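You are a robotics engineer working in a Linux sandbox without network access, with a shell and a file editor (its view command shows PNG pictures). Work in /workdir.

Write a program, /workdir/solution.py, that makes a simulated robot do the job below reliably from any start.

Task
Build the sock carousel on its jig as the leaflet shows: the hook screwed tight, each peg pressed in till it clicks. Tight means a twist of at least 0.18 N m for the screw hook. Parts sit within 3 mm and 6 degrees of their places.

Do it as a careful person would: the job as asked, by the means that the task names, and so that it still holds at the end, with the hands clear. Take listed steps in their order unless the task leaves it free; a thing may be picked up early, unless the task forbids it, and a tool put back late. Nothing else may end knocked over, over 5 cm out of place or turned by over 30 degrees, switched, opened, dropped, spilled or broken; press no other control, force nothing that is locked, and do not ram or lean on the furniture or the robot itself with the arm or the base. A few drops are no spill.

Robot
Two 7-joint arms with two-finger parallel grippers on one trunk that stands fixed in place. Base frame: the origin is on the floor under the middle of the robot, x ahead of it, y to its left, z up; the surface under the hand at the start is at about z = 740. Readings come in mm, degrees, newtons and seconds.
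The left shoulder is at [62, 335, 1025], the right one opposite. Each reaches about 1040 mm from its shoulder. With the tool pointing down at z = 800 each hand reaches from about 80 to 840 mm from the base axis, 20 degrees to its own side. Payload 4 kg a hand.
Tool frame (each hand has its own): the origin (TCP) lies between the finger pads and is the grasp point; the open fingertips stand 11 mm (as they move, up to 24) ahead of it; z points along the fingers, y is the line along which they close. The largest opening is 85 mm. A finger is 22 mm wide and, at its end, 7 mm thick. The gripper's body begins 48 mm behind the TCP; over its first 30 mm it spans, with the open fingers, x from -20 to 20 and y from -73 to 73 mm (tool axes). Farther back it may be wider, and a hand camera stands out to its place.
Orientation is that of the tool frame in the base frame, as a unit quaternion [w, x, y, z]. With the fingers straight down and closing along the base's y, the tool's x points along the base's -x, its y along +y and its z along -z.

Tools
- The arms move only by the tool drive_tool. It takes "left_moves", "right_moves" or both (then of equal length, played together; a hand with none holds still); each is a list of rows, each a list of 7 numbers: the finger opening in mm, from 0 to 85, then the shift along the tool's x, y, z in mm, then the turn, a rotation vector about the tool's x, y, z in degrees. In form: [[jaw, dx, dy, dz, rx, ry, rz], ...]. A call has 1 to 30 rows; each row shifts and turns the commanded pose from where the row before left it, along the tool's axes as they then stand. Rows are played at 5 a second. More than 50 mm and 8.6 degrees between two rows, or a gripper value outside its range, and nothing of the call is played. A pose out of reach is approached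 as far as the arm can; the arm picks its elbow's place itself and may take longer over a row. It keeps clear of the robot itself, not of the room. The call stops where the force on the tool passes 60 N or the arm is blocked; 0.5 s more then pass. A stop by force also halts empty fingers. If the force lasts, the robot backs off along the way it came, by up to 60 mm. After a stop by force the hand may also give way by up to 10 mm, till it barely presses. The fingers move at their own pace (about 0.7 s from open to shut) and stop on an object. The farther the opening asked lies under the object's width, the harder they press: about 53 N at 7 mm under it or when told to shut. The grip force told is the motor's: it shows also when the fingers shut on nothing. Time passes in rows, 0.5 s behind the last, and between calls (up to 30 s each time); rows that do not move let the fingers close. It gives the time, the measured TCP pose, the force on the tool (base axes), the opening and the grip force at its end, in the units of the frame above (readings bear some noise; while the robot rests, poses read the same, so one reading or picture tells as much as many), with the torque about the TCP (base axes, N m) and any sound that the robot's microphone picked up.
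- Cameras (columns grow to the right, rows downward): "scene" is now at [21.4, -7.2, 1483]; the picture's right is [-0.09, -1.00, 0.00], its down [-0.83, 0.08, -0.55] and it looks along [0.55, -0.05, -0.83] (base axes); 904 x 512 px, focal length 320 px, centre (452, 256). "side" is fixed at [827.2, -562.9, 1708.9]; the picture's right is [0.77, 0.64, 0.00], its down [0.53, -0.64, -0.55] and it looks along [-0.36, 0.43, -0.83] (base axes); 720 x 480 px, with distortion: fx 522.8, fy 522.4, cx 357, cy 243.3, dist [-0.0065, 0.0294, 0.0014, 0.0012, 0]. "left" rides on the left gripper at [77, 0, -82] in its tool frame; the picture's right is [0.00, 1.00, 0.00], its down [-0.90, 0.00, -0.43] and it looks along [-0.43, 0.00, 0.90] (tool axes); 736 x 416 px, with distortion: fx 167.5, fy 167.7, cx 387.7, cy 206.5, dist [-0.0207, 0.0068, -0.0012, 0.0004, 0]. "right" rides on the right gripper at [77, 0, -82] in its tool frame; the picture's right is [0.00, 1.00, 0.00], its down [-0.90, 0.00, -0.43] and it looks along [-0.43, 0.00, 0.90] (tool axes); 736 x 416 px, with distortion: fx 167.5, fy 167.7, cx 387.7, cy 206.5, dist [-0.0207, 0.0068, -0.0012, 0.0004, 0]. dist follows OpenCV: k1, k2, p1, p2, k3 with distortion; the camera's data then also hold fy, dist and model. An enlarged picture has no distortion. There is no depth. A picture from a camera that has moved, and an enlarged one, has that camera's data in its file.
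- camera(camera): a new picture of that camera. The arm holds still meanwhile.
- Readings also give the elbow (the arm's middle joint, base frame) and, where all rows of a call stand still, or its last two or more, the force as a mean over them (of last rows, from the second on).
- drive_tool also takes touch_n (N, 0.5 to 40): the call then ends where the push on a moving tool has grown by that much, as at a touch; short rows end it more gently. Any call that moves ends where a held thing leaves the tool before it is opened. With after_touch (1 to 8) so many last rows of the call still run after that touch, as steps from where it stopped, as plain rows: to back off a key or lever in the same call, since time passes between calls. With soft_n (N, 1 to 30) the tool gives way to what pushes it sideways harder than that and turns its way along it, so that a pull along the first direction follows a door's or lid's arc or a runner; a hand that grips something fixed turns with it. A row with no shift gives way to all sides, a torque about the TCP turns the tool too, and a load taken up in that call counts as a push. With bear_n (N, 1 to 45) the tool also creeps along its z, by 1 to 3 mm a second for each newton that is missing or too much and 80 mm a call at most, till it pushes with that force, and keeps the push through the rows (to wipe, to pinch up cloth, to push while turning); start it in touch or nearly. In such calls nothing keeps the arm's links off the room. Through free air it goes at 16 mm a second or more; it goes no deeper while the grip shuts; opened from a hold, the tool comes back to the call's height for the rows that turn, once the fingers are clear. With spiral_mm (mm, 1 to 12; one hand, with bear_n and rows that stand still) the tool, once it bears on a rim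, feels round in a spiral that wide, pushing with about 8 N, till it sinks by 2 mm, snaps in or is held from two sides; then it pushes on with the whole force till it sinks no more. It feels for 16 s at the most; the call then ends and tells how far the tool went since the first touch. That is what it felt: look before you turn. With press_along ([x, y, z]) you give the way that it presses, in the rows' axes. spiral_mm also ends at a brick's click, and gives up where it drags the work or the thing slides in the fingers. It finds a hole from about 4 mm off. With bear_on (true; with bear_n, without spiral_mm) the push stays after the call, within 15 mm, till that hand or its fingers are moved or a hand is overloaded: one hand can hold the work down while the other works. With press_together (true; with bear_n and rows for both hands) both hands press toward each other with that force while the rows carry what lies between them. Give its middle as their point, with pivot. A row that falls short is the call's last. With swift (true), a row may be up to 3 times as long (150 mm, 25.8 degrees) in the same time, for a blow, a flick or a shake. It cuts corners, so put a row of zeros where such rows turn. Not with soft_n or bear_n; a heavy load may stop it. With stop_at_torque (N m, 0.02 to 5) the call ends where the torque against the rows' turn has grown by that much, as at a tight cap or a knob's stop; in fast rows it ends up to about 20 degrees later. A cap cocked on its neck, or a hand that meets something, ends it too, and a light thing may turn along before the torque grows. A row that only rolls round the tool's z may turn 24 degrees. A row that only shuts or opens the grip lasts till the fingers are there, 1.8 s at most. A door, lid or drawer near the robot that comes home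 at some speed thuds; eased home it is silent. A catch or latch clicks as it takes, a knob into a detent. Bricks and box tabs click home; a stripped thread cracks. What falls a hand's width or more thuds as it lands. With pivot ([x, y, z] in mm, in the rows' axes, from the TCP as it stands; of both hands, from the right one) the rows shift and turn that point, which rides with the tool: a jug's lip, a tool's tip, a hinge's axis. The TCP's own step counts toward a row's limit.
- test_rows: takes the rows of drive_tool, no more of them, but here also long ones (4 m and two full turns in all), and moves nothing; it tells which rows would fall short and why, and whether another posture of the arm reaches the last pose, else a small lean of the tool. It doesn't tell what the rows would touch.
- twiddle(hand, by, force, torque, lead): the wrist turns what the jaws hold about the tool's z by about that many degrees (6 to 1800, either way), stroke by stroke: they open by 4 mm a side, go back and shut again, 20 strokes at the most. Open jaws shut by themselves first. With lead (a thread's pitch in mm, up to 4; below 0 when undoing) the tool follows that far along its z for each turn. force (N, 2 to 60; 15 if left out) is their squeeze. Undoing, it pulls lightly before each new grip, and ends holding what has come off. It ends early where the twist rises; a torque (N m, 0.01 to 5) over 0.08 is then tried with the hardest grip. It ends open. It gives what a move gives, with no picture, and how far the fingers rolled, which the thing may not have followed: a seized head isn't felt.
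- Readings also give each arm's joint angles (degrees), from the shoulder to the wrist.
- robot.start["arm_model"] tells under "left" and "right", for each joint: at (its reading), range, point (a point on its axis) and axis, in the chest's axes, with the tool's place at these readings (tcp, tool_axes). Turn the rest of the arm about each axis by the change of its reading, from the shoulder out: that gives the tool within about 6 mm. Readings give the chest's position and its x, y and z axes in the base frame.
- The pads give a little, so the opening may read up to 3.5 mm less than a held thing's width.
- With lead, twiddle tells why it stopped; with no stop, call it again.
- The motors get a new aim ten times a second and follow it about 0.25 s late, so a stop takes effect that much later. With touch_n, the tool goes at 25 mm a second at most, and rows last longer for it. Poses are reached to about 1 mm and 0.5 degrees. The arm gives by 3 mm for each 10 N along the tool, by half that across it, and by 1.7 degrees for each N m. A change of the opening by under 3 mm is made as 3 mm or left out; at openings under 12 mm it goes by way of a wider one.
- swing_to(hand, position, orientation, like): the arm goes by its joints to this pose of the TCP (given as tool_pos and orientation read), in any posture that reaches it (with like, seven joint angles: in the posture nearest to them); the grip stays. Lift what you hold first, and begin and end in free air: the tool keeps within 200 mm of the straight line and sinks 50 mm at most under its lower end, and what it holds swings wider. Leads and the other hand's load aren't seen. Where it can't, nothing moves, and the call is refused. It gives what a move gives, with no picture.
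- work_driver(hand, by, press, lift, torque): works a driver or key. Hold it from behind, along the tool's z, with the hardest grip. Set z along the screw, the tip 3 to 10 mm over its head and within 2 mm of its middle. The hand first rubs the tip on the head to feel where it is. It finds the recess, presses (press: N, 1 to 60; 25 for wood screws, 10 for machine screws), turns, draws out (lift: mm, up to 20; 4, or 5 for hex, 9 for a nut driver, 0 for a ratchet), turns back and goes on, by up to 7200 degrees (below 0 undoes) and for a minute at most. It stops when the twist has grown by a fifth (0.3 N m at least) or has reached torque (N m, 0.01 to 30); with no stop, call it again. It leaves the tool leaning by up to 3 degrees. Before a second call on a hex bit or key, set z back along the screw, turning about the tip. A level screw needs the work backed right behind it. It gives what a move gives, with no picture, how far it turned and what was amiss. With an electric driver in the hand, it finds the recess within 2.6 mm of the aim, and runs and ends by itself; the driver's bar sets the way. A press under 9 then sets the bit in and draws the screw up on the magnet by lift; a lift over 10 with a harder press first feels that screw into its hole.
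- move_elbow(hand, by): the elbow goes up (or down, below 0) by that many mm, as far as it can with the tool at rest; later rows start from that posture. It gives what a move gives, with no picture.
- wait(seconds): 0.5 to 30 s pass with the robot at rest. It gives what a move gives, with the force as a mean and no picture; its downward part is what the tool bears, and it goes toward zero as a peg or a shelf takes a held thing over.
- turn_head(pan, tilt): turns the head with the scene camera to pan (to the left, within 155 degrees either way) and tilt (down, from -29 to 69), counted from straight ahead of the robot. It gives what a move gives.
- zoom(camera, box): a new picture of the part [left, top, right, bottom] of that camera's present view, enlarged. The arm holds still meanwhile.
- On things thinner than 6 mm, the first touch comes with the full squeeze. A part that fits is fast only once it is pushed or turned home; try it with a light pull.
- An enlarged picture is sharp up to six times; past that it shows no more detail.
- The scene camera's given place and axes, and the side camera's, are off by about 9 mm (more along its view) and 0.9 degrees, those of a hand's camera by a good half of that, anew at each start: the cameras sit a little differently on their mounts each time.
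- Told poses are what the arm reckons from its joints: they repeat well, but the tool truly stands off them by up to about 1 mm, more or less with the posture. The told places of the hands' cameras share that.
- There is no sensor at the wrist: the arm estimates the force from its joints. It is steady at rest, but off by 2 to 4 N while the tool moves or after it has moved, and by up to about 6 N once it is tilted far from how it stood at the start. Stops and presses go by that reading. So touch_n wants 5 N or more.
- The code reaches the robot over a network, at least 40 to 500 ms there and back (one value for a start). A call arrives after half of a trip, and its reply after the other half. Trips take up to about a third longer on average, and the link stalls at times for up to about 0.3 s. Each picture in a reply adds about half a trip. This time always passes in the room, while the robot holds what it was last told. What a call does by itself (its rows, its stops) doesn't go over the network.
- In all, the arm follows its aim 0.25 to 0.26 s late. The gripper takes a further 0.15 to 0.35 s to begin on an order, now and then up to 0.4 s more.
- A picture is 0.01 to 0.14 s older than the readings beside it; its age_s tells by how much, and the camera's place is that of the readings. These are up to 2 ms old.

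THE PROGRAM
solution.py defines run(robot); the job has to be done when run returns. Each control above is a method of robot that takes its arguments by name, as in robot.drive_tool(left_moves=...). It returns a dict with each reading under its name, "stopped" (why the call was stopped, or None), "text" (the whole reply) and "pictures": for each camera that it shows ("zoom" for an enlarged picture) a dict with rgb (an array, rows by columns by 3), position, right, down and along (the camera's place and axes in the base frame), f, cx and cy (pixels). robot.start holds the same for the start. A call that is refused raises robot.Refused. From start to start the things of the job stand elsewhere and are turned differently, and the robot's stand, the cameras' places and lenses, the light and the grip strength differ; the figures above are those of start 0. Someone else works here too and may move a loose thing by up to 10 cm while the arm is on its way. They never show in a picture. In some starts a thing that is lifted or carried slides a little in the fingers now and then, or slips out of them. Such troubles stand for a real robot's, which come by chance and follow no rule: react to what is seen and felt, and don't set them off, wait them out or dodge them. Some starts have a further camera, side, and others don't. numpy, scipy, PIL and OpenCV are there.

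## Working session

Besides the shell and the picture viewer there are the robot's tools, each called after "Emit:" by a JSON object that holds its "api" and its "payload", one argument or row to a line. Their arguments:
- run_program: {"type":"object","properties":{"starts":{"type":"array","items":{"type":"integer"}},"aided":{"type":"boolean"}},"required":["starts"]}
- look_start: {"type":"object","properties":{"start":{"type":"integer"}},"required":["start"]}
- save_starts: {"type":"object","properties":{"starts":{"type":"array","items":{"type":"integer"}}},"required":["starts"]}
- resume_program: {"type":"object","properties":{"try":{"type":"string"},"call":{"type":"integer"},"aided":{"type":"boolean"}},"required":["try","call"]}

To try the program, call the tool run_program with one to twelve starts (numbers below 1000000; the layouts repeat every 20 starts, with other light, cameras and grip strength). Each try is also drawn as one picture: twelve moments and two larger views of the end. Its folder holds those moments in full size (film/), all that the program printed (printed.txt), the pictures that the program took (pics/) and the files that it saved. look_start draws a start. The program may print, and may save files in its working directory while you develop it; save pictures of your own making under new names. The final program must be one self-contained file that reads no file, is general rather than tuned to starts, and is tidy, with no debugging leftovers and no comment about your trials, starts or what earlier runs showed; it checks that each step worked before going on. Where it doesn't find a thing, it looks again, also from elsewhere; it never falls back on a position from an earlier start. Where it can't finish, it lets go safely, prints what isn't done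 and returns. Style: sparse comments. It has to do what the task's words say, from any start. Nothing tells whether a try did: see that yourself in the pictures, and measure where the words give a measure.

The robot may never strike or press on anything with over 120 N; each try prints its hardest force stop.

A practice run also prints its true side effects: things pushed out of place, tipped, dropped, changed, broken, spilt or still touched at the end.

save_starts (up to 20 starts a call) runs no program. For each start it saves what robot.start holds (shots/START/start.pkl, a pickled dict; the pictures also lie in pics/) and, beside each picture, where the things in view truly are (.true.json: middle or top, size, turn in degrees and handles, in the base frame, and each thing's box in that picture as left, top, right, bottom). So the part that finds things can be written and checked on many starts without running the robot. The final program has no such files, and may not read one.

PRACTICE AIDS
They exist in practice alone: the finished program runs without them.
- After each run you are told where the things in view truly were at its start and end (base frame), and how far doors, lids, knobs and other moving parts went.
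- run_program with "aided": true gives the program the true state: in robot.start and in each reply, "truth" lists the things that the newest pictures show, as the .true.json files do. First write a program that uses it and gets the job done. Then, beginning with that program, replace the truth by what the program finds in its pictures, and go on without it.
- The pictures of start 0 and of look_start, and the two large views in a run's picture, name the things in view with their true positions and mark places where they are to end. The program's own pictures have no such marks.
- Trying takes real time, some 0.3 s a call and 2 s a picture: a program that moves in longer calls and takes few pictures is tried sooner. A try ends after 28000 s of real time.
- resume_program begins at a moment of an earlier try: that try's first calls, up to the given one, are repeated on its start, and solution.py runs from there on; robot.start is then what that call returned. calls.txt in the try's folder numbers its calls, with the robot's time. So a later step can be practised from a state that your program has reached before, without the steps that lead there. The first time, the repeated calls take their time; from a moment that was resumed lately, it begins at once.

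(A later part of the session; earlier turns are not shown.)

```bash
cd /workdir && cat src/c_kinds.py src/g_plan.py
```

```text
# ---------------------------------------------------------------- kinds of parts and their seats

class Lie:
    """A usual way for a part to lie on the table.

    `height` is that of its upper side, `yaws` are the turns that give outlines of their own, and
    `twins` the further turns that only its marks tell apart.
    """

    def __init__(self, shape, pose, height, yaws=range(0, 360, 10), twins=(0,)):
        self.shape, self.pose = shape.moved(pose), pose
        self.height, self.yaws, self.twins = height, yaws, twins


class Grip:
    """The tool's pose in the part's frame."""

    def __init__(self, pose, width, cost=0.0):
        self.pose, self.width, self.cost = pose, width, cost


def pinches(tips, width, yaws=(0, 180), leans=(0, 9, -9, 17, -17, 25, -25), cost=0.0, lie=np.eye(4)):
    """Grips from above with the fingertips at `tips`, leaning about the line along which they close."""
    return [Grip(inv(lie) @ shift(*tips) @ shift(z=11 * abs(np.sin(np.radians(lean)))) @ turn(z=yaw) @ turn(y=lean)
                 @ downward(0, 0, finger_reach(width)), width, cost) for yaw in yaws for lean in leans]


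def diameters(z, width, cost=0.0):
    return [((0, 0, z), turn(z=a)[:3, 0], width, cost) for a in range(0, 180, 15)]


class Kind:
    """A kind of part.

    `handles` are (point, closing line, width, cost) for gripping it however it lies. It fits its seat
    at the `turns`, enters it `entry` higher up, and is in once it stands less than `slack` too high.
    """

    def __init__(self, name, shape, colour, lies, grips, handles, turns, entry, slack):
        self.name, self.shape, self.colour = name, shape, colour
        self.lies, self.grips, self.handles = lies, grips, handles
        self.turns, self.entry, self.slack = turns, entry, slack


def hub_kind():
    lies = [Lie(HUB, np.eye(4), 16, (0,), (0, 22, 45, 67))]
    grips = pinches((0, 0, 3), 58, range(45, 360, 90))
    grips += pinches((0, 0, 3), 58, [a for a in range(0, 360, 15) if a % 90 != 45], cost=0.5)
    return Kind("hub", HUB, "white", lies, grips, diameters(6, 58) + diameters(38, 8, 1), range(0, 360, 90), 8, 4)


def arm_kind():
    lies = [Lie(ARM, np.eye(4), 12, range(0, 180, 4), (0, 180)),
            Lie(ARM, shift(z=12) @ turn(x=180), 12, (), (0, 180))]
    grips = [grip for x, cost in ((-8, 0), (7, 0.3), (-26, 0.6)) for grip in pinches((x, 0, 2.5), 20, cost=cost)]
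    handles = [((x, 0, 6), line, width, abs(x) / 40) for x in (-55, -26, 0, 30, 60)
               for line, width in (((0, 1, 0), 20), ((0, 0, 1), 12))]
    return Kind("arm", ARM, "teal", lies, grips, handles, (0,), 12, 3.5)


def cover_kind():
    lies = [Lie(COVER, np.eye(4), 10, (0,))]
    handles = diameters(5, 58) + [(apply(turn(z=a), (20, 0, 5)), (0, 0, 1), 10, 1) for a in range(0, 360, 45)]
    return Kind("cover", COVER, "white", lies, pinches((0, 0, 2), 58, range(0, 360, 10)), handles,
                range(0, 360, 40), 24, 4)


def hook_kind():
    lies = [Lie(HOOK, shift(-35, 0, 14.4) @ turn(y=96) @ turn(z=roll), 12) for roll in (73, -73)]
    grips = list(RING_GRIPS)
    for lie in lies:
        grips += pinches((-26, 0, 3.5), 28, lie=lie.pose)
    for roll in range(3, 360, 10):
        grips += pinches((9.6, 0, 4.5), 19, (90, 270), (0,), 1.0, turn(y=90) @ turn(z=roll))
    handles = diameters(9, 28) + [((0, 0, 9.6), (0, 0, 1), 19, 2), ((0, 0, 76), (0, 1, 0), 7, 2)]
    return Kind("hook", HOOK, "teal", lies, grips, handles, range(0, 360, 20), 14, 3)


def peg_kind(colour):
    handles = [((0, 0, -17), (1, 0, 0), 19, 0), ((0, 0, -24), (0, 1, 0), 9, 0.5),
               ((0, 0, 7), (0, 1, 0), 14, 1), ((0, 0, 7), (1, 0, 0), 28, 1)]
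    return Kind(colour + " peg", PEG, colour, [], pinches((0, 0, 3), 14), handles, (0, 180), 61, 12)


RING_GRIPS = pinches((0, 0, 41), 7, leans=(0,))
THUMBS = [grip for yaw in range(0, 360, 90) for lean in (0, 9, -9, 17, -17)
          for grip in pinches((-6 * np.sign(lean), 0, 14.9), 0, (0,), (lean,), yaw % 180 / 300, turn(z=yaw))]
KINDS = {"hub": hub_kind(), "arm": arm_kind(), "cover": cover_kind(), "hook": hook_kind(),
         "red": peg_kind("red"), "yellow": peg_kind("yellow")}


class Part:
    """A part that isn't built in. It has a `lie` on the table, stands in a hole, or is `stray`."""

    def __init__(self, kind, pose, lie=None, stray=False):
        self.kind, self.pose, self.lie, self.stray = kind, pose, lie, stray

    @property
    def middle(self):
        return apply(self.pose, self.kind.shape.cloud.mean(0))

    def grips(self):
        grips = list(self.kind.grips)
        if tilt(self.pose) < 6 or (self.lie and self.lie.yaws):
            return grips
        up = self.pose[2, :3]
        for point, line, width, cost in self.kind.handles:
            if abs(up @ line) < 0.55:
                across = unit(np.cross(line, up))
                frame = shift(*point)
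                frame[:3, :3] = np.c_[across, line, np.cross(across, line)]
                grips += [grip for grip in pinches((0, 0, -3.5), width, cost=cost, lie=inv(frame))
                          if self.kind.shape.clearance(apply(grip.pose, gripper_cloud(width + 8)[0])).min() > 0]
        return grips


class Seat:
    """A place in the carousel, in the jig's frame, and the seat whose part carries it."""

    def __init__(self, kind, place, base=None):
        self.kind, self.place, self.base = KINDS[kind], place, base
        self.filled = self.done = False
        self.forced = False     # pushed with full force before, with no click: it had clicked already

    def fill(self, filled):
        """A peg isn't done before it has clicked."""
        self.filled, self.done = bool(filled), bool(filled) and self.kind.shape is not PEG


def carousel():
    hub = Seat("hub", shift(z=69.8))
    arms = [Seat("arm", turn(z=90 * k) @ shift(86.1, 0, 82.4), hub) for k in range(4)]
    cover = Seat("cover", shift(z=94.6), hub)
    pegs = [Seat(colour, arm.place @ shift(x, 0, 12), arm) for colour, x in SLOTS.items() for arm in arms]
    return [hub, *arms, cover, Seat("hook", shift(z=104.6), cover), *pegs]


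# ---------------------------------------------------------------- planning

HOVER = 60.0    # how far over a grip the hand stops to look
BACK = 70.0     # how far the hands draw back from a part that they pass
SLANT = 130.0   # the straight way in to a part that is hemmed in
BOUNDS = np.array([(-np.inf, -630, TABLE), (930, 750, np.inf)])     # the table, and walls that may stand beside it


def spare(room, tools, gap, load=np.zeros((0, 3))):
    """The least room, in mm, that the gripper and its load have to spare at these tool poses."""
    points, needs = gripper_cloud(round(gap))
    points, needs = np.vstack([points, load]), np.r_[needs, np.full(len(load), 3.0)]
    world = np.vstack([apply(T, points) for T in tools])
    gaps = np.minimum(room.clearance(world), np.minimum(world - BOUNDS[0], BOUNDS[1] - world).min(1))
    return (gaps.reshape(len(tools), -1) - needs).min()


def cheapest(options):
    """Of (cost, check, value), the value that is cheapest once its slow check is added, and that cost."""
    found, least = None, np.inf
    for cost, check, value in sorted(options, key=lambda option: option[0]):
        if cost >= least:
            break
        cost += check()
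        if cost < least:
            found, least = value, cost
    return found, least


class Stance:
    """A hand that comes from above to hold a part at a pose with a grip."""

    def __init__(self, hand, pose, grip, room, hover=HOVER, steepest=33):
        self.hand, self.pose, self.grip, self.room, self.hover = hand, pose, grip, room, hover
        self.tool = pose @ grip.pose
        self.above = shift(z=hover) @ self.tool
        self.jaw = min(grip.width + 20, 82)
        self.strain = np.inf
        lean = tilt(self.tool @ FLIP)
        if lean < steepest:
            self.strain = max(hand.strain(self.tool), hand.strain(self.above)) + (lean / 20) ** 2 + grip.cost / 2
            self.strain += hand.doubt(self.tool)

    @cached_property
    def squeeze(self):
        """A cost for want of room. It also narrows the opening where that helps."""
        width = self.grip.width
        tools = [shift(z=z) @ self.tool for z in (3, 18, 38, self.hover)]
        shut = spare(self.room, tools[:1], width)
        if shut < 0:
            return np.inf
        costs = {}
        for more, cost in ((22, 0.0), (14, 0.1), (8, 0.6)) if width else ((0, 0.0),):
            free = min(shut, spare(self.room, tools, width + more))
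            costs[width + more] = cost + 2 * ramp(-free, -3.2, 0) if free >= 0 else np.inf
            if free > 3.2:
                break
        self.jaw = min(costs, key=costs.get)
        return costs[self.jaw]


def stances(hand, poses, grips, room, hover=HOVER):
    made = (Stance(hand, pose, grip, room, hover) for pose in poses for grip in grips)
    return [stance for stance in made if stance.strain < np.inf]


def easiest(options):
    return cheapest((stance.strain, lambda s=stance: s.squeeze, stance) for stance in options)[0]


def direct(takes, gives):
    """The best of the stances for picking up that also serves for setting down, and the cost of both."""
    onward = {}
    for give in gives:
        onward.setdefault((give.hand, give.grip), []).append(give)
    return cheapest((take.strain + give.strain, lambda t=take, g=give: t.squeeze + g.squeeze, take)
                    for take in takes for give in onward.get((take.hand, take.grip), ()))


def covered(part, room):
    """Whether a part that lies low down would catch on something if it were lifted."""
    points = apply(part.pose, part.kind.shape.cloud)
    lifted = np.vstack([points + (0, 0, z) for z in range(20, 130, 10)])
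    return points[:, 2].max() < TABLE + 66 and room.clearance(lifted).min() < 2


def slants(part):
    """Grips from any side, however askew, for a part that is hemmed in."""
    shape = part.kind.shape
    grid = lattice(shape.cloud.min(0) + 0.5, shape.cloud.max(0), 2.5).reshape(-1, 3)
    body = apply(part.pose, grid[shape.clearance(grid) < 0])
    for yaw in range(0, 360, 12):
        frame = shift(*part.middle[:2]) @ turn(z=yaw)
        along, _, up = apply(inv(frame), body).T
        for x, lean in product(np.arange(along.min() + 4, along.max() - 3, 9), range(-65, 66, 13)):
            low = up[np.abs(along - x) < 25].min() + 1.5 + 11 * abs(np.sin(np.radians(lean)))
            tips = frame @ shift(x, 0, low) @ turn(y=lean) @ FLIP
            u, v, w = apply(inv(tips), body).T
            inside, held = (np.abs(u) < 14) & (w < 2), np.sum((np.abs(u) < 10) & (w < -1))
            across, halves = v[inside], (v[inside & (u < 0)], v[inside & (u >= 0)])
            if held < 25 or min(map(len, halves)) == 0 or abs(np.ptp(halves[0]) - np.ptp(halves[1])) > 10:
                continue
            if (width := np.ptp(across) + 2.5) < 75:
                tool = tips @ shift(y=across.min() + np.ptp(across) / 2, z=-finger_reach(0.75 * width))
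                yield Grip(inv(part.pose) @ tool, width, width / 20 + 60 / held + (lean / 40) ** 2)


def way_in(hands, part, room):
    """The hand and the grip that get best at a part that is hemmed in, or None."""
    def tight(grip):
        tool, jaw = part.pose @ grip.pose, grip.width + 9
        way = [tool @ shift(z=-back) for back in np.linspace(15, SLANT, 6)]
        way += [shift(z=z) @ way[-1] for z in (30, 60, 100)]
        load = apply(inv(grip.pose), part.kind.shape.cloud)
        free = (spare(room, [tool], jaw) > -1.5 and spare(room, way, jaw) > 0 and spare(room, way, jaw, load) > -4
                and part.kind.shape.clearance(apply(grip.pose, gripper_cloud(round(jaw))[0])).min() > 0)
        return 0 if free else np.inf

    options = []
    for grip, hand in product(slants(part), hands):
        tool = part.pose @ grip.pose
        cost = grip.cost + max(hand.strain(tool), hand.strain(tool @ shift(z=-SLANT))) + hand.doubt(tool)
        options.append((cost, partial(tight, grip), (hand, grip)))
    return cheapest(options)[0]


def route(hand, goal, room):
    """Poses to the goal that rise no higher than needed and keep the wrist off its stops, or None."""
    start = hand.aim
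    gap = hand.gap if hand.part else max(hand.gap, hand.jaw)
    load = hand.load.cloud
    at_goal = spare(room, [goal], gap, load)
    if at_goal < -2:
        return None
    enough = min(16, spare(room, [start], gap, load), at_goal) - 1.5
    rolled = -hand.sign * hand.read("joint angles")[6]

    def rolls(poses):
        return np.unwrap([rolled] + [hand.posture(T)[2] for T in [start, *poses]], period=360)[1:]

    extra = min((0, 360, -360), key=lambda more: np.abs(rolls(between(start, goal, more))).max() + abs(more) / 99)
    for height in np.arange(min(start[2, 3], goal[2, 3]), TABLE + 480, 25):
        A, B = (shift(z=max(height - T[2, 3], 0)) @ T for T in (start, goal))
        poses = [hand.within_reach(T) for T in between(start, A) + between(A, B, extra) + between(B, goal)] or [goal]
        middles = [shift(*(T - U)[:3, 3] / 2) @ U for T, U in zip([start, *poses], poses)]
        if spare(room, poses + middles, gap, load) >= enough:
            return poses
    return None


def passing_jaws(hold, grip):
    """Openings with which one hand can let go and the other take hold, or None where they'd clash."""
    far = shift(z=TABLE + 1000)
    jaws = []
    for mine, other in ((hold, grip), (grip, hold)):
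        room = Shape().add(gripper_shape(other.width), far @ other.pose)
        tools = [far @ mine.pose @ shift(z=-back) for back in (0, 20, 45)]
        if spare(room, tools[:1], mine.width) < 2:
            return None
        jaws.append(next((mine.width + more for more in (22, 12) if spare(room, tools, mine.width + more) > 0), None))
    return jaws if all(jaws) else None


def meeting(shape, giver, hold, taker, grip, room, x):
    """The part's pose in the air at which the hands can best pass it, and the cost."""
    def tight(ways):
        roomy = (spare(room, tools, own.width + 22, apply(inv(own.pose), shape.cloud)) > 25 for _, own, tools in ways)
        return 0 if all(roomy) else np.inf

    a, b = hold.pose[:3, 2], grip.pose[:3, 2]
    across = unit(a - b)
    up = -unit(a + b + 0.01 * hold.pose[:3, 0])
    up = unit(up - across * (up @ across))
    R = np.eye(4)
    R[:3, :3] = [taker.sign * np.cross(across, up), taker.sign * across, up]
    R = R @ shift(*-(hold.pose + grip.pose)[:3, 3] / 2)
    pitches = range(0, 360, 30) if a @ b < -0.6 else (0, 25, -25)
    options = []
    for y, z, pitch in product(range(-250, 251, 100), range(110, 380, 45), pitches):
        T = shift(x, y, TABLE + z) @ turn(y=pitch) @ R
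        ways = [(hand, own, [T @ own.pose, T @ own.pose @ shift(z=-BACK)])
                for hand, own in ((giver, hold), (taker, grip))]
        cost = z / 150 + sum(max(map(hand.strain, tools)) + hand.doubt(tools[0]) for hand, _, tools in ways)
        options.append((cost, partial(tight, ways), T))
    return cheapest(options)


def crowding(group):
    """A cost for want of room, with the hands in these stances at once."""
    cost = sum(stance.squeeze for stance in group)
    if len(group) == 2:
        a, b = group
        crossed = a.hand.sign * (a.tool - b.tool)[1, 3] < 0
        if crossed or spare(Shape().add(gripper_shape(0), a.tool), [b.tool], 0) < 25:
            return np.inf
        cost += sum(abs(stance.hand.posture(stance.tool)[2]) for stance in group) / 180
        cost += ramp(-np.linalg.norm((a.tool - b.tool) @ (0, 0, -WRIST, 1)), -225, -175)
    return cost
```

Emit:
{"api": "run_program", "payload": {
  "starts": [1036,1037,1038,1039,1040,1041,1042,1043,1044,1045,1046,1047]
}}

```text
start 1036: the program ran to its end; ended at 958 s after 656 calls; force stops 0; side effects: none; picture: runs/061_start1036/film.png
truly, at the start (base frame, mm): carousel hub middle [396.0, -234.0, 763.0], turned -166.0 degrees; carousel arm middle [395.0, 343.0, 746.0], turned -80.0 degrees; carousel arm middle [499.0, 366.0, 746.0], turned -81.0 degrees; carousel arm middle [603.0, 220.0, 746.0], turned 138.0 degrees; carousel arm middle [614.0, 417.0, 746.0], turned 51.0 degrees; hub cover middle [710.0, 82.0, 745.0], turned -124.0 degrees; red hanging peg middle [485.0, -227.0, 787.0], turned -88.0 degrees; yellow hanging peg middle [546.0, -275.0, 787.0], turned -88.0 degrees; red hanging peg middle [548.0, -325.0, 787.0], turned -88.0 degrees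; yellow hanging peg middle [489.0, -377.0, 787.0], turned -88.0 degrees; red hanging peg middle [486.0, -277.0, 787.0], turned -88.0 degrees; yellow hanging peg middle [545.0, -225.0, 787.0], turned -88.0 degrees; red hanging peg middle [488.0, -327.0, 787.0], turned -88.0 degrees; yellow hanging peg middle [549.0, -375.0, 787.0], turned -88.0 degrees; screw hook middle [717.0, -113.0, 751.0], turned -55.0 degrees; peg rest middle [517.0, -301.0, 775.0], turned -88.0 degrees
truly, at the end (base frame, mm): carousel hub middle [513.0, 50.0, 833.0], turned 137.0 degrees; carousel arm middle [575.0, 111.0, 828.0], turned 44.0 degrees; carousel arm middle [452.0, 111.0, 828.0], turned 135.0 degrees; carousel arm middle [453.0, -11.0, 828.0], turned -135.0 degrees; carousel arm middle [574.0, -10.0, 828.0], turned -45.0 degrees; hub cover middle [513.0, 51.0, 839.0], turned 117.0 degrees; red hanging peg middle [451.0, -13.0, 811.0], turned 46.0 degrees; yellow hanging peg middle [413.0, 151.0, 811.0], turned -44.0 degrees; red hanging peg middle [577.0, 114.0, 811.0], turned 45.0 degrees; yellow hanging peg middle [614.0, -50.0, 811.0], turned 137.0 degrees; red hanging peg middle [450.0, 114.0, 811.0], turned 138.0 degrees; yellow hanging peg middle [414.0, -50.0, 811.0], turned 47.0 degrees; red hanging peg middle [577.0, -13.0, 811.0], turned 137.0 degrees; yellow hanging peg middle [615.0, 150.0, 811.0], turned 45.0 degrees; screw hook middle [513.0, 50.0, 885.0], turned -127.0 degrees; peg rest middle [517.0, -301.0, 775.0], turned -88.0 degrees
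The carousel is built.

start 1037: the program ran to its end; ended at 1259 s after 862 calls; force stops 0; side effects: none; picture: runs/061_start1037/film.png
truly, at the start (base frame, mm): carousel hub middle [545.0, -52.0, 763.0], turned -144.0 degrees; carousel arm middle [332.0, 411.0, 746.0], turned 108.0 degrees; carousel arm middle [554.0, 105.0, 746.0], turned 139.0 degrees; carousel arm middle [362.0, 283.0, 746.0], turned 15.0 degrees; carousel arm middle [276.0, 192.0, 746.0], turned -155.0 degrees; hub cover middle [539.0, -169.0, 745.0], turned -75.0 degrees; red hanging peg middle [379.0, -299.0, 787.0], turned -61.0 degrees; yellow hanging peg middle [456.0, -313.0, 787.0], turned -61.0 degrees; red hanging peg middle [480.0, -357.0, 787.0], turned -61.0 degrees; yellow hanging peg middle [452.0, -430.0, 787.0], turned -61.0 degrees; red hanging peg middle [403.0, -343.0, 787.0], turned -61.0 degrees; yellow hanging peg middle [431.0, -270.0, 787.0], turned -61.0 degrees; red hanging peg middle [428.0, -386.0, 787.0], turned -61.0 degrees; yellow hanging peg middle [505.0, -400.0, 787.0], turned -61.0 degrees; screw hook middle [303.0, -149.0, 751.0], turned 72.0 degrees; peg rest middle [442.0, -350.0, 775.0], turned -61.0 degrees
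truly, at the end (base frame, mm): carousel hub middle [363.0, 1.0, 833.0], turned -45.0 degrees; carousel arm middle [302.0, -60.0, 828.0], turned -135.0 degrees; carousel arm middle [424.0, 61.0, 828.0], turned 45.0 degrees; carousel arm middle [303.0, 61.0, 828.0], turned 135.0 degrees; carousel arm middle [424.0, -60.0, 828.0], turned -45.0 degrees; hub cover middle [363.0, 0.0, 839.0], turned 11.0 degrees; red hanging peg middle [300.0, -63.0, 811.0], turned 43.0 degrees; yellow hanging peg middle [464.0, -100.0, 811.0], turned -46.0 degrees; red hanging peg middle [427.0, 64.0, 811.0], turned 43.0 degrees; yellow hanging peg middle [263.0, 101.0, 811.0], turned 134.0 degrees; red hanging peg middle [427.0, -63.0, 811.0], turned -46.0 degrees; yellow hanging peg middle [263.0, -99.0, 811.0], turned 44.0 degrees; red hanging peg middle [300.0, 64.0, 811.0], turned -46.0 degrees; yellow hanging peg middle [464.0, 100.0, 811.0], turned 43.0 degrees; screw hook middle [363.0, 1.0, 885.0], turned 134.0 degrees; peg rest middle [442.0, -350.0, 775.0], turned -61.0 degrees
Trying again: the arm has slipped in or out of the right hand.
Trying again: the arm may have tipped over.
Trying again: the arm isn't where it was.
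The carousel is built.

start 1038: the program ran to its end; ended at 1179 s after 783 calls; force stops 0; side effects: none; picture: runs/061_start1038/film.png
truly, at the start (base frame, mm): carousel hub middle [503.0, -330.0, 763.0], turned -110.0 degrees; carousel arm middle [527.0, 431.0, 746.0], turned 72.0 degrees; carousel arm middle [651.0, 370.0, 746.0], turned 94.0 degrees; carousel arm middle [455.0, 384.0, 746.0], turned 94.0 degrees; carousel arm middle [769.0, 315.0, 746.0], turned -105.0 degrees; hub cover middle [804.0, 27.0, 745.0], turned -165.0 degrees; red hanging peg middle [586.0, -174.0, 787.0], turned -90.0 degrees; yellow hanging peg middle [646.0, -224.0, 787.0], turned -90.0 degrees; red hanging peg middle [646.0, -274.0, 787.0], turned -90.0 degrees; yellow hanging peg middle [586.0, -324.0, 787.0], turned -90.0 degrees; red hanging peg middle [586.0, -224.0, 787.0], turned -90.0 degrees; yellow hanging peg middle [646.0, -174.0, 787.0], turned -90.0 degrees; red hanging peg middle [586.0, -274.0, 787.0], turned -90.0 degrees; yellow hanging peg middle [646.0, -324.0, 787.0], turned -90.0 degrees; screw hook middle [774.0, -162.0, 751.0], turned 66.0 degrees; peg rest middle [616.0, -249.0, 775.0], turned -90.0 degrees
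truly, at the end (base frame, mm): carousel hub middle [614.0, 100.0, 833.0], turned -135.0 degrees; carousel arm middle [673.0, 162.0, 828.0], turned 45.0 degrees; carousel arm middle [554.0, 40.0, 828.0], turned -135.0 degrees; carousel arm middle [674.0, 40.0, 828.0], turned -45.0 degrees; carousel arm middle [552.0, 161.0, 828.0], turned 135.0 degrees; hub cover middle [614.0, 100.0, 839.0], turned 161.0 degrees; red hanging peg middle [676.0, 164.0, 811.0], turned 46.0 degrees; yellow hanging peg middle [513.0, 200.0, 811.0], turned -45.0 degrees; red hanging peg middle [677.0, 37.0, 811.0], turned -45.0 degrees; yellow hanging peg middle [714.0, 0.0, 811.0], turned -45.0 degrees; red hanging peg middle [551.0, 37.0, 811.0], turned 46.0 degrees; yellow hanging peg middle [514.0, 0.0, 811.0], turned 46.0 degrees; red hanging peg middle [549.0, 163.0, 811.0], turned -45.0 degrees; yellow hanging peg middle [713.0, 201.0, 811.0], turned 45.0 degrees; screw hook middle [613.0, 100.0, 885.0], turned -104.0 degrees; peg rest middle [616.0, -249.0, 775.0], turned -90.0 degrees
The carousel is built.

start 1039: the program ran to its end; ended at 1259 s after 926 calls; force stops 1, the hardest at 60 N; side effects: none; picture: runs/061_start1039/film.png
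truly, at the start (base frame, mm): carousel hub middle [621.0, -234.0, 763.0], turned 16.0 degrees; carousel arm middle [484.0, 346.0, 746.0], turned -99.0 degrees; carousel arm middle [611.0, 376.0, 746.0], turned 4.0 degrees; carousel arm middle [620.0, -19.0, 746.0], turned 79.0 degrees; carousel arm middle [665.0, 233.0, 746.0], turned -177.0 degrees; hub cover middle [357.0, -180.0, 745.0], turned -92.0 degrees; red hanging peg middle [437.0, -291.0, 787.0], turned -76.0 degrees; yellow hanging peg middle [507.0, -325.0, 787.0], turned -76.0 degrees; red hanging peg middle [519.0, -374.0, 787.0], turned -76.0 degrees; yellow hanging peg middle [473.0, -437.0, 787.0], turned -76.0 degrees; red hanging peg middle [449.0, -340.0, 787.0], turned -76.0 degrees; yellow hanging peg middle [495.0, -277.0, 787.0], turned -76.0 degrees; red hanging peg middle [461.0, -388.0, 787.0], turned -76.0 degrees; yellow hanging peg middle [531.0, -423.0, 787.0], turned -76.0 degrees; screw hook middle [572.0, -143.0, 751.0], turned 77.0 degrees; peg rest middle [484.0, -357.0, 775.0], turned -76.0 degrees
truly, at the end (base frame, mm): carousel hub middle [463.0, 0.0, 833.0], turned 44.0 degrees; carousel arm middle [403.0, -60.0, 828.0], turned -135.0 degrees; carousel arm middle [524.0, 61.0, 828.0], turned 46.0 degrees; carousel arm middle [524.0, -61.0, 828.0], turned -44.0 degrees; carousel arm middle [403.0, 61.0, 828.0], turned 135.0 degrees; hub cover middle [463.0, -1.0, 839.0], turned 101.0 degrees; red hanging peg middle [400.0, -63.0, 811.0], turned 47.0 degrees; yellow hanging peg middle [363.0, 100.0, 811.0], turned -42.0 degrees; red hanging peg middle [527.0, 64.0, 811.0], turned 48.0 degrees; yellow hanging peg middle [564.0, -100.0, 811.0], turned -45.0 degrees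; red hanging peg middle [400.0, 64.0, 811.0], turned -43.0 degrees; yellow hanging peg middle [363.0, -100.0, 811.0], turned 46.0 degrees; red hanging peg middle [527.0, -63.0, 811.0], turned -43.0 degrees; yellow hanging peg middle [563.0, 101.0, 811.0], turned 47.0 degrees; screw hook middle [463.0, 0.0, 885.0], turned 178.0 degrees; peg rest middle [484.0, -357.0, 775.0], turned -76.0 degrees
Trying again: the hub isn't where it was.
Trying again: the hands can't meet to pass the hook.
Trying again: the hand was stopped while it turned the hook.
The carousel is built.

start 1040: the program ran to its end; ended at 1220 s after 804 calls; force stops 0; side effects: none; picture: runs/061_start1040/film.png
truly, at the start (base frame, mm): carousel hub middle [621.0, -120.0, 763.0], turned 48.0 degrees; carousel arm middle [403.0, 220.0, 746.0], turned 57.0 degrees; carousel arm middle [657.0, 194.0, 746.0], turned -67.0 degrees; carousel arm middle [517.0, 270.0, 746.0], turned -108.0 degrees; carousel arm middle [725.0, 437.0, 746.0], turned -78.0 degrees; hub cover middle [487.0, -458.0, 745.0], turned 24.0 degrees; red hanging peg middle [410.0, -183.0, 787.0], turned -87.0 degrees; yellow hanging peg middle [473.0, -229.0, 787.0], turned -87.0 degrees; red hanging peg middle [475.0, -279.0, 787.0], turned -87.0 degrees; yellow hanging peg middle [419.0, -333.0, 787.0], turned -87.0 degrees; red hanging peg middle [413.0, -233.0, 787.0], turned -87.0 degrees; yellow hanging peg middle [470.0, -179.0, 787.0], turned -87.0 degrees; red hanging peg middle [416.0, -283.0, 787.0], turned -87.0 degrees; yellow hanging peg middle [478.0, -329.0, 787.0], turned -87.0 degrees; screw hook middle [581.0, -246.0, 751.0], turned 168.0 degrees; peg rest middle [444.0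, -256.0, 775.0], turned -87.0 degrees
truly, at the end (base frame, mm): carousel hub middle [513.0, 50.0, 833.0], turned 136.0 degrees; carousel arm middle [453.0, -10.0, 828.0], turned -135.0 degrees; carousel arm middle [574.0, 111.0, 828.0], turned 45.0 degrees; carousel arm middle [574.0, -10.0, 828.0], turned -45.0 degrees; carousel arm middle [453.0, 111.0, 828.0], turned 134.0 degrees; hub cover middle [513.0, 50.0, 839.0], turned -130.0 degrees; red hanging peg middle [577.0, 114.0, 811.0], turned 46.0 degrees; yellow hanging peg middle [414.0, -50.0, 811.0], turned 44.0 degrees; red hanging peg middle [577.0, -13.0, 811.0], turned 134.0 degrees; yellow hanging peg middle [414.0, 151.0, 811.0], turned -46.0 degrees; red hanging peg middle [451.0, -13.0, 811.0], turned 44.0 degrees; yellow hanging peg middle [614.0, 150.0, 811.0], turned 46.0 degrees; red hanging peg middle [450.0, 114.0, 811.0], turned -46.0 degrees; yellow hanging peg middle [614.0, -50.0, 811.0], turned -46.0 degrees; screw hook middle [513.0, 50.0, 885.0], turned -129.0 degrees; peg rest middle [444.0, -256.0, 775.0], turned -87.0 degrees
The carousel is built.

start 1041: the program ran to its end; ended at 1112 s after 668 calls; force stops 0; side effects: none; picture: runs/061_start1041/film.png
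truly, at the start (base frame, mm): carousel hub middle [640.0, -13.0, 763.0], turned 86.0 degrees; carousel arm middle [455.0, 357.0, 746.0], turned -172.0 degrees; carousel arm middle [314.0, 304.0, 746.0], turned 90.0 degrees; carousel arm middle [447.0, 215.0, 746.0], turned -120.0 degrees; carousel arm middle [573.0, 226.0, 746.0], turned 41.0 degrees; hub cover middle [710.0, -257.0, 745.0], turned -79.0 degrees; red hanging peg middle [471.0, -215.0, 787.0], turned -80.0 degrees; yellow hanging peg middle [539.0, -253.0, 787.0], turned -80.0 degrees; red hanging peg middle [548.0, -303.0, 787.0], turned -80.0 degrees; yellow hanging peg middle [498.0, -363.0, 787.0], turned -80.0 degrees; red hanging peg middle [480.0, -264.0, 787.0], turned -80.0 degrees; yellow hanging peg middle [530.0, -204.0, 787.0], turned -80.0 degrees; red hanging peg middle [489.0, -313.0, 787.0], turned -80.0 degrees; yellow hanging peg middle [557.0, -352.0, 787.0], turned -80.0 degrees; screw hook middle [445.0, -485.0, 751.0], turned -96.0 degrees; peg rest middle [514.0, -283.0, 775.0], turned -80.0 degrees
truly, at the end (base frame, mm): carousel hub middle [413.0, 0.0, 833.0], turned -135.0 degrees; carousel arm middle [352.0, -61.0, 828.0], turned -135.0 degrees; carousel arm middle [353.0, 61.0, 828.0], turned 135.0 degrees; carousel arm middle [474.0, -60.0, 828.0], turned -45.0 degrees; carousel arm middle [474.0, 60.0, 828.0], turned 45.0 degrees; hub cover middle [412.0, 0.0, 839.0], turned 47.0 degrees; red hanging peg middle [349.0, -63.0, 811.0], turned 44.0 degrees; yellow hanging peg middle [313.0, 100.0, 811.0], turned -46.0 degrees; red hanging peg middle [477.0, 63.0, 811.0], turned 45.0 degrees; yellow hanging peg middle [513.0, -100.0, 811.0], turned 134.0 degrees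; red hanging peg middle [350.0, 64.0, 811.0], turned -46.0 degrees; yellow hanging peg middle [313.0, -100.0, 811.0], turned 43.0 degrees; red hanging peg middle [477.0, -63.0, 811.0], turned -46.0 degrees; yellow hanging peg middle [514.0, 100.0, 811.0], turned 44.0 degrees; screw hook middle [413.0, 0.0, 885.0], turned -145.0 degrees; peg rest middle [514.0, -283.0, 775.0], turned -80.0 degrees
The carousel is built.

start 1042: the program ran to its end; ended at 1385 s after 816 calls; force stops 0; side effects: none; picture: runs/061_start1042/film.png
truly, at the start (base frame, mm): carousel hub middle [494.0, -275.0, 763.0], turned -48.0 degrees; carousel arm middle [226.0, 167.0, 746.0], turned -113.0 degrees; carousel arm middle [574.0, 167.0, 746.0], turned -112.0 degrees; carousel arm middle [385.0, 333.0, 746.0], turned -64.0 degrees; carousel arm middle [399.0, 134.0, 746.0], turned -3.0 degrees; hub cover middle [243.0, -345.0, 745.0], turned -142.0 degrees; red hanging peg middle [334.0, -297.0, 787.0], turned -85.0 degrees; yellow hanging peg middle [397.0, -342.0, 787.0], turned -85.0 degrees; red hanging peg middle [401.0, -392.0, 787.0], turned -85.0 degrees; yellow hanging peg middle [345.0, -447.0, 787.0], turned -85.0 degrees; red hanging peg middle [338.0, -347.0, 787.0], turned -85.0 degrees; yellow hanging peg middle [393.0, -293.0, 787.0], turned -85.0 degrees; red hanging peg middle [341.0, -397.0, 787.0], turned -85.0 degrees; yellow hanging peg middle [405.0, -442.0, 787.0], turned -85.0 degrees; screw hook middle [539.0, -449.0, 751.0], turned -11.0 degrees; peg rest middle [369.0, -370.0, 775.0], turned -85.0 degrees
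truly, at the end (base frame, mm): carousel hub middle [363.0, -50.0, 833.0], turned 48.0 degrees; carousel arm middle [303.0, 11.0, 828.0], turned 134.0 degrees; carousel arm middle [302.0, -111.0, 828.0], turned -136.0 degrees; carousel arm middle [424.0, 11.0, 828.0], turned 44.0 degrees; carousel arm middle [425.0, -111.0, 828.0], turned -45.0 degrees; hub cover middle [363.0, -51.0, 839.0], turned -133.0 degrees; red hanging peg middle [299.0, -113.0, 811.0], turned -136.0 degrees; yellow hanging peg middle [464.0, -150.0, 811.0], turned -44.0 degrees; red hanging peg middle [300.0, 14.0, 811.0], turned -43.0 degrees; yellow hanging peg middle [262.0, -149.0, 811.0], turned 47.0 degrees; red hanging peg middle [427.0, 14.0, 811.0], turned 47.0 degrees; yellow hanging peg middle [264.0, 51.0, 811.0], turned 137.0 degrees; red hanging peg middle [427.0, -114.0, 811.0], turned -44.0 degrees; yellow hanging peg middle [465.0, 50.0, 811.0], turned 47.0 degrees; screw hook middle [363.0, -50.0, 885.0], turned -148.0 degrees; peg rest middle [369.0, -370.0, 775.0], turned -85.0 degrees
Trying again: the arm has slipped in or out of the right hand.
Trying again: the arm isn't where it was.
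Trying again: the left hand can't get there that way.
Trying again: the left hand can't get there that way.
Trying again: the left hand can't get there that way.
Trying again: the left hand can't get there that way.
Trying again: the left hand can't get there that way.
Trying again: the left hand can't get there that way.
The carousel is built.

start 1043: the program ran to its end; ended at 1046 s after 687 calls; force stops 0; side effects: none; picture: runs/061_start1043/film.png
truly, at the start (base frame, mm): carousel hub middle [340.0, -133.0, 763.0], turned -144.0 degrees; carousel arm middle [366.0, 289.0, 746.0], turned 60.0 degrees; carousel arm middle [266.0, 203.0, 746.0], turned 77.0 degrees; carousel arm middle [461.0, 362.0, 746.0], turned -88.0 degrees; carousel arm middle [578.0, 284.0, 746.0], turned -59.0 degrees; hub cover middle [369.0, -414.0, 745.0], turned -161.0 degrees; red hanging peg middle [437.0, -152.0, 787.0], turned -89.0 degrees; yellow hanging peg middle [498.0, -201.0, 787.0], turned -89.0 degrees; red hanging peg middle [499.0, -251.0, 787.0], turned -89.0 degrees; yellow hanging peg middle [440.0, -302.0, 787.0], turned -89.0 degrees; red hanging peg middle [438.0, -202.0, 787.0], turned -89.0 degrees; yellow hanging peg middle [497.0, -151.0, 787.0], turned -89.0 degrees; red hanging peg middle [439.0, -252.0, 787.0], turned -89.0 degrees; yellow hanging peg middle [500.0, -301.0, 787.0], turned -89.0 degrees; screw hook middle [612.0, -135.0, 751.0], turned -21.0 degrees; peg rest middle [468.0, -227.0, 775.0], turned -89.0 degrees
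truly, at the end (base frame, mm): carousel hub middle [413.0, 50.0, 833.0], turned -139.0 degrees; carousel arm middle [474.0, 111.0, 828.0], turned 46.0 degrees; carousel arm middle [474.0, -11.0, 828.0], turned -44.0 degrees; carousel arm middle [353.0, 111.0, 828.0], turned 136.0 degrees; carousel arm middle [352.0, -11.0, 828.0], turned -134.0 degrees; hub cover middle [414.0, 50.0, 839.0], turned 163.0 degrees; red hanging peg middle [477.0, 114.0, 811.0], turned -136.0 degrees; yellow hanging peg middle [313.0, -51.0, 811.0], turned 46.0 degrees; red hanging peg middle [350.0, 114.0, 811.0], turned -44.0 degrees; yellow hanging peg middle [514.0, -50.0, 811.0], turned 136.0 degrees; red hanging peg middle [349.0, -13.0, 811.0], turned 46.0 degrees; yellow hanging peg middle [513.0, 151.0, 811.0], turned 45.0 degrees; red hanging peg middle [477.0, -14.0, 811.0], turned -43.0 degrees; yellow hanging peg middle [313.0, 150.0, 811.0], turned -44.0 degrees; screw hook middle [412.0, 50.0, 885.0], turned -149.0 degrees; peg rest middle [468.0, -227.0, 775.0], turned -89.0 degrees
The carousel is built.

start 1044: the program ran to its end; ended at 1104 s after 654 calls; force stops 0; side effects: none; picture: runs/061_start1044/film.png
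truly, at the start (base frame, mm): carousel hub middle [590.0, -112.0, 763.0], turned 114.0 degrees; carousel arm middle [493.0, 245.0, 746.0], turned -80.0 degrees; carousel arm middle [620.0, 342.0, 746.0], turned 63.0 degrees; carousel arm middle [579.0, 109.0, 746.0], turned -59.0 degrees; carousel arm middle [345.0, 233.0, 746.0], turned 63.0 degrees; hub cover middle [279.0, -395.0, 745.0], turned -83.0 degrees; red hanging peg middle [401.0, -182.0, 787.0], turned -102.0 degrees; yellow hanging peg middle [449.0, -243.0, 787.0], turned -102.0 degrees; red hanging peg middle [439.0, -292.0, 787.0], turned -102.0 degrees; yellow hanging peg middle [369.0, -328.0, 787.0], turned -102.0 degrees; red hanging peg middle [391.0, -231.0, 787.0], turned -102.0 degrees; yellow hanging peg middle [460.0, -194.0, 787.0], turned -102.0 degrees; red hanging peg middle [380.0, -279.0, 787.0], turned -102.0 degrees; yellow hanging peg middle [428.0, -341.0, 787.0], turned -102.0 degrees; screw hook middle [528.0, -490.0, 751.0], turned 178.0 degrees; peg rest middle [415.0, -261.0, 775.0], turned -102.0 degrees
truly, at the end (base frame, mm): carousel hub middle [414.0, 0.0, 833.0], turned -135.0 degrees; carousel arm middle [475.0, 61.0, 828.0], turned 45.0 degrees; carousel arm middle [474.0, -61.0, 828.0], turned -45.0 degrees; carousel arm middle [353.0, -60.0, 828.0], turned -136.0 degrees; carousel arm middle [353.0, 61.0, 828.0], turned 135.0 degrees; hub cover middle [414.0, -1.0, 839.0], turned -160.0 degrees; red hanging peg middle [478.0, 64.0, 811.0], turned 48.0 degrees; yellow hanging peg middle [514.0, -101.0, 811.0], turned 136.0 degrees; red hanging peg middle [477.0, -64.0, 811.0], turned -44.0 degrees; yellow hanging peg middle [313.0, -99.0, 811.0], turned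 46.0 degrees; red hanging peg middle [350.0, 64.0, 811.0], turned -43.0 degrees; yellow hanging peg middle [313.0, 100.0, 811.0], turned -42.0 degrees; red hanging peg middle [350.0, -63.0, 811.0], turned -134.0 degrees; yellow hanging peg middle [515.0, 101.0, 811.0], turned 47.0 degrees; screw hook middle [413.0, 0.0, 885.0], turned -130.0 degrees; peg rest middle [415.0, -261.0, 775.0], turned -102.0 degrees
The carousel is built.

start 1045: the program ran to its end; ended at 1128 s after 689 calls; force stops 0; side effects: none; picture: runs/061_start1045/film.png
truly, at the start (base frame, mm): carousel hub middle [258.0, -79.0, 763.0], turned 175.0 degrees; carousel arm middle [280.0, 426.0, 746.0], turned -29.0 degrees; carousel arm middle [422.0, 306.0, 746.0], turned -4.0 degrees; carousel arm middle [393.0, 434.0, 746.0], turned 88.0 degrees; carousel arm middle [538.0, 433.0, 746.0], turned -87.0 degrees; hub cover middle [624.0, -229.0, 745.0], turned 157.0 degrees; red hanging peg middle [344.0, -113.0, 787.0], turned -76.0 degrees; yellow hanging peg middle [415.0, -147.0, 787.0], turned -76.0 degrees; red hanging peg middle [427.0, -196.0, 787.0], turned -76.0 degrees; yellow hanging peg middle [380.0, -259.0, 787.0], turned -76.0 degrees; red hanging peg middle [356.0, -161.0, 787.0], turned -76.0 degrees; yellow hanging peg middle [403.0, -99.0, 787.0], turned -76.0 degrees; red hanging peg middle [368.0, -210.0, 787.0], turned -76.0 degrees; yellow hanging peg middle [438.0, -244.0, 787.0], turned -76.0 degrees; screw hook middle [552.0, -108.0, 751.0], turned 128.0 degrees; carousel leaflet middle [767.0, 188.0, 873.0], turned -79.0 degrees
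truly, at the end (base frame, mm): carousel hub middle [363.0, 150.0, 833.0], turned 135.0 degrees; carousel arm middle [424.0, 211.0, 828.0], turned 45.0 degrees; carousel arm middle [302.0, 89.0, 828.0], turned -135.0 degrees; carousel arm middle [425.0, 89.0, 828.0], turned -45.0 degrees; carousel arm middle [302.0, 210.0, 828.0], turned 135.0 degrees; hub cover middle [362.0, 150.0, 839.0], turned -125.0 degrees; red hanging peg middle [299.0, 86.0, 811.0], turned -136.0 degrees; yellow hanging peg middle [464.0, 250.0, 811.0], turned 46.0 degrees; red hanging peg middle [427.0, 214.0, 811.0], turned 45.0 degrees; yellow hanging peg middle [263.0, 49.0, 811.0], turned 46.0 degrees; red hanging peg middle [427.0, 86.0, 811.0], turned -45.0 degrees; yellow hanging peg middle [464.0, 50.0, 811.0], turned -46.0 degrees; red hanging peg middle [300.0, 213.0, 811.0], turned 136.0 degrees; yellow hanging peg middle [263.0, 249.0, 811.0], turned 136.0 degrees; screw hook middle [363.0, 150.0, 885.0], turned 138.0 degrees; peg rest middle [391.0, -179.0, 775.0], turned -76.0 degrees
Trying again: the red peg has moved.
The carousel is built.

start 1046: the program ran to its end; ended at 1035 s after 678 calls; force stops 0; side effects: none; picture: runs/061_start1046/film.png
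truly, at the start (base frame, mm): carousel hub middle [598.0, -140.0, 763.0], turned -175.0 degrees; carousel arm middle [400.0, 325.0, 746.0], turned 84.0 degrees; carousel arm middle [669.0, 205.0, 746.0], turned 163.0 degrees; carousel arm middle [491.0, 337.0, 746.0], turned 96.0 degrees; carousel arm middle [593.0, 470.0, 746.0], turned -123.0 degrees; hub cover middle [681.0, -300.0, 745.0], turned 121.0 degrees; red hanging peg middle [464.0, -165.0, 787.0], turned -92.0 degrees; yellow hanging peg middle [523.0, -217.0, 787.0], turned -92.0 degrees; red hanging peg middle [521.0, -267.0, 787.0], turned -92.0 degrees; yellow hanging peg middle [459.0, -315.0, 787.0], turned -92.0 degrees; red hanging peg middle [463.0, -215.0, 787.0], turned -92.0 degrees; yellow hanging peg middle [524.0, -167.0, 787.0], turned -92.0 degrees; red hanging peg middle [461.0, -265.0, 787.0], turned -92.0 degrees; yellow hanging peg middle [519.0, -317.0, 787.0], turned -92.0 degrees; screw hook middle [389.0, -256.0, 751.0], turned 3.0 degrees; peg rest middle [492.0, -241.0, 775.0], turned -92.0 degrees
truly, at the end (base frame, mm): carousel hub middle [513.0, 50.0, 833.0], turned 138.0 degrees; carousel arm middle [574.0, -10.0, 828.0], turned -46.0 degrees; carousel arm middle [452.0, -11.0, 828.0], turned -136.0 degrees; carousel arm middle [574.0, 111.0, 828.0], turned 44.0 degrees; carousel arm middle [452.0, 111.0, 828.0], turned 134.0 degrees; hub cover middle [514.0, 49.0, 839.0], turned -110.0 degrees; red hanging peg middle [577.0, 114.0, 811.0], turned 45.0 degrees; yellow hanging peg middle [412.0, -50.0, 811.0], turned 43.0 degrees; red hanging peg middle [577.0, -13.0, 811.0], turned -47.0 degrees; yellow hanging peg middle [413.0, 151.0, 811.0], turned -48.0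 degrees; red hanging peg middle [450.0, -13.0, 811.0], turned 43.0 degrees; yellow hanging peg middle [614.0, 150.0, 811.0], turned 44.0 degrees; red hanging peg middle [450.0, 114.0, 811.0], turned -47.0 degrees; yellow hanging peg middle [613.0, -51.0, 811.0], turned -48.0 degrees; screw hook middle [513.0, 51.0, 885.0], turned 125.0 degrees; peg rest middle [492.0, -241.0, 775.0], turned -92.0 degrees
The carousel is built.

start 1047: the program ran to its end; ended at 1117 s after 654 calls; force stops 0; side effects: none; picture: runs/061_start1047/film.png
truly, at the start (base frame, mm): carousel hub middle [554.0, -89.0, 763.0], turned -72.0 degrees; carousel arm middle [290.0, 349.0, 746.0], turned 93.0 degrees; carousel arm middle [367.0, 482.0, 746.0], turned 111.0 degrees; carousel arm middle [443.0, 328.0, 746.0], turned 100.0 degrees; carousel arm middle [565.0, 215.0, 746.0], turned -77.0 degrees; hub cover middle [531.0, -217.0, 745.0], turned 103.0 degrees; red hanging peg middle [362.0, -176.0, 787.0], turned -95.0 degrees; yellow hanging peg middle [418.0, -230.0, 787.0], turned -95.0 degrees; red hanging peg middle [413.0, -280.0, 787.0], turned -95.0 degrees; yellow hanging peg middle [349.0, -325.0, 787.0], turned -95.0 degrees; red hanging peg middle [358.0, -225.0, 787.0], turned -95.0 degrees; yellow hanging peg middle [422.0, -181.0, 787.0], turned -95.0 degrees; red hanging peg middle [354.0, -275.0, 787.0], turned -95.0 degrees; yellow hanging peg middle [409.0, -330.0, 787.0], turned -95.0 degrees; screw hook middle [211.0, -164.0, 751.0], turned 152.0 degrees; peg rest middle [386.0, -253.0, 775.0], turned -95.0 degrees
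truly, at the end (base frame, mm): carousel hub middle [363.0, 100.0, 833.0], turned -43.0 degrees; carousel arm middle [303.0, 161.0, 828.0], turned 135.0 degrees; carousel arm middle [302.0, 39.0, 828.0], turned -136.0 degrees; carousel arm middle [424.0, 40.0, 828.0], turned -45.0 degrees; carousel arm middle [424.0, 161.0, 828.0], turned 45.0 degrees; hub cover middle [363.0, 99.0, 839.0], turned -166.0 degrees; red hanging peg middle [426.0, 37.0, 811.0], turned -45.0 degrees; yellow hanging peg middle [463.0, 0.0, 811.0], turned -47.0 degrees; red hanging peg middle [300.0, 164.0, 811.0], turned 133.0 degrees; yellow hanging peg middle [262.0, 0.0, 811.0], turned -134.0 degrees; red hanging peg middle [426.0, 164.0, 811.0], turned 47.0 degrees; yellow hanging peg middle [463.0, 201.0, 811.0], turned 49.0 degrees; red hanging peg middle [299.0, 36.0, 811.0], turned -136.0 degrees; yellow hanging peg middle [263.0, 201.0, 811.0], turned 133.0 degrees; screw hook middle [363.0, 101.0, 885.0], turned 145.0 degrees; peg rest middle [386.0, -253.0, 775.0], turned -95.0 degrees
The carousel is built.
```

```bash
cd /workdir && md5sum solution.py bak/solution_061.py && ls runs/061_start1039 runs/061_start1039/film && head -c 1500 runs/061_start1039/calls.txt && echo && grep -n -i "stop" runs/061_start1039/calls.txt | head -20; ls work | tr '\n' ' '
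```

```text
0cf5a1527e45380212554d847653d6c6  solution.py
0cf5a1527e45380212554d847653d6c6  bak/solution_061.py
runs/061_start1039:
calls.txt
film
film.png
pics
printed.txt
solution.py

runs/061_start1039/film:
00_0s.png
01_39s.png
02_95s.png
03_136s.png
04_195s.png
05_303s.png
06_423s.png
07_649s.png
08_759s.png
09_887s.png
10_1101s.png
11_1259s.png
1 1.0 s drive_tool
2 2.0 s drive_tool
3 2.1 s test_rows
4 8.1 s drive_tool
5 8.1 s test_rows
6 12.7 s drive_tool
7 12.8 s test_rows
8 15.5 s drive_tool
9 15.6 s zoom
10 15.7 s test_rows
11 17.9 s drive_tool
12 17.9 s zoom
13 18.1 s test_rows
14 20.3 s drive_tool
15 20.3 s test_rows
16 23.0 s drive_tool
17 23.1 s zoom
18 23.2 s test_rows
19 26.1 s drive_tool
20 26.2 s zoom
21 28.0 s test_rows
22 30.7 s drive_tool
23 30.8 s zoom
24 30.9 s test_rows
25 33.2 s drive_tool
26 33.3 s zoom
27 33.4 s test_rows
28 36.2 s drive_tool
29 36.2 s zoom
30 36.4 s test_rows
31 38.6 s drive_tool
32 38.7 s zoom
33 38.8 s test_rows
34 41.0 s drive_tool
35 41.0 s zoom
36 41.1 s test_rows
37 43.1 s drive_tool
38 43.2 s zoom
39 43.3 s test_rows
40 45.5 s drive_tool
41 45.6 s zoom
42 47.0 s test_rows
43 53.8 s drive_tool
44 53.9 s test_rows
45 57.8 s drive_tool
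46 57.8 s zoom
47 58.0 s test_rows
48 60.9 s drive_tool
49 61.0 s zoom
50 61.1 s test_rows
51 63.1 s drive_tool
52 63.1 s zoom
53 63.3 s test_rows
54 65.5 s drive_tool
55 65.6 s zoom
56 65.8 s test_rows
57 67.7 s drive_tool
58 67.8 s zoom
59 67.9 s test_rows
60 69.9 s drive_tool
61 70.0 s zoom
62 70.1 s test_rows
63 72.3 s drive_tool
64 72.4 s zoom
65 77.7 s test_rows
66 83.7 s drive_tool
67 83.8 s test_rows
68 86.9 s drive_tool
69 87.0 s zoom
70 89.8 s drive_tool
71 91.6 s drive_tool
72 95.2 s drive_tool
73 95.2 s test_rows
74 98.4 s drive_tool
75 98.5 s test_rows
76 101.9 s drive_tool
77 102.0 s zoom
78 102.1 s test_rows
79 105.1 s drive_too
a.png b.png c1.py c2.py c53 cal0.pkl col.py dbg.py dbg2.py dbg3.py dbg4.py dbg5.py dev.py e1.py e10.py e11.py e12.py e2.py e3.py e4.py e5.py e50.py e51.py e52.py e5a.py e6.py e7.py e8.py e9.py ed.py exp_tight.py f1.py f2.py f3.py f4.py f5.py f6.py g1.py hook.pkl ik.py layouts.pkl m.png m0.png m1.png m1013.png m1028.png m1035.png mk.sh mkset.py mo.py mont.py o.png o1.txt o2.txt p1.py p2.py probe.py res.py rp.py rs.py s1.py sm.py st.py starts.pkl sv.py t1.py t2.py t20.py t21.py t22.py t23.py t24.py t25.py t26.py t27.py t28.py t29.py t3.py t30.py t31.pkl t31.py t32.py t33.py t34.py t35.py t36.py t37.py t38.py t39.py t4.py t40.py t41.py t42.py t43.py t44.py t45.py t46.py t47.py t47.txt t5.py t50.py t51.py t52.py t53.pkl t53.py t54.py t55.py t56.py t6.py t60.py t61.py t61.txt t62.py t63.py t64.py t65.py t66.py t67.py t68.py t68.txt t68b.txt t69.py t7.py t70.py t71.py t72.py t73.pkl t73.py t74.py tk.py tq.py tr.py undef.py worlds.pkl zl.py 
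```

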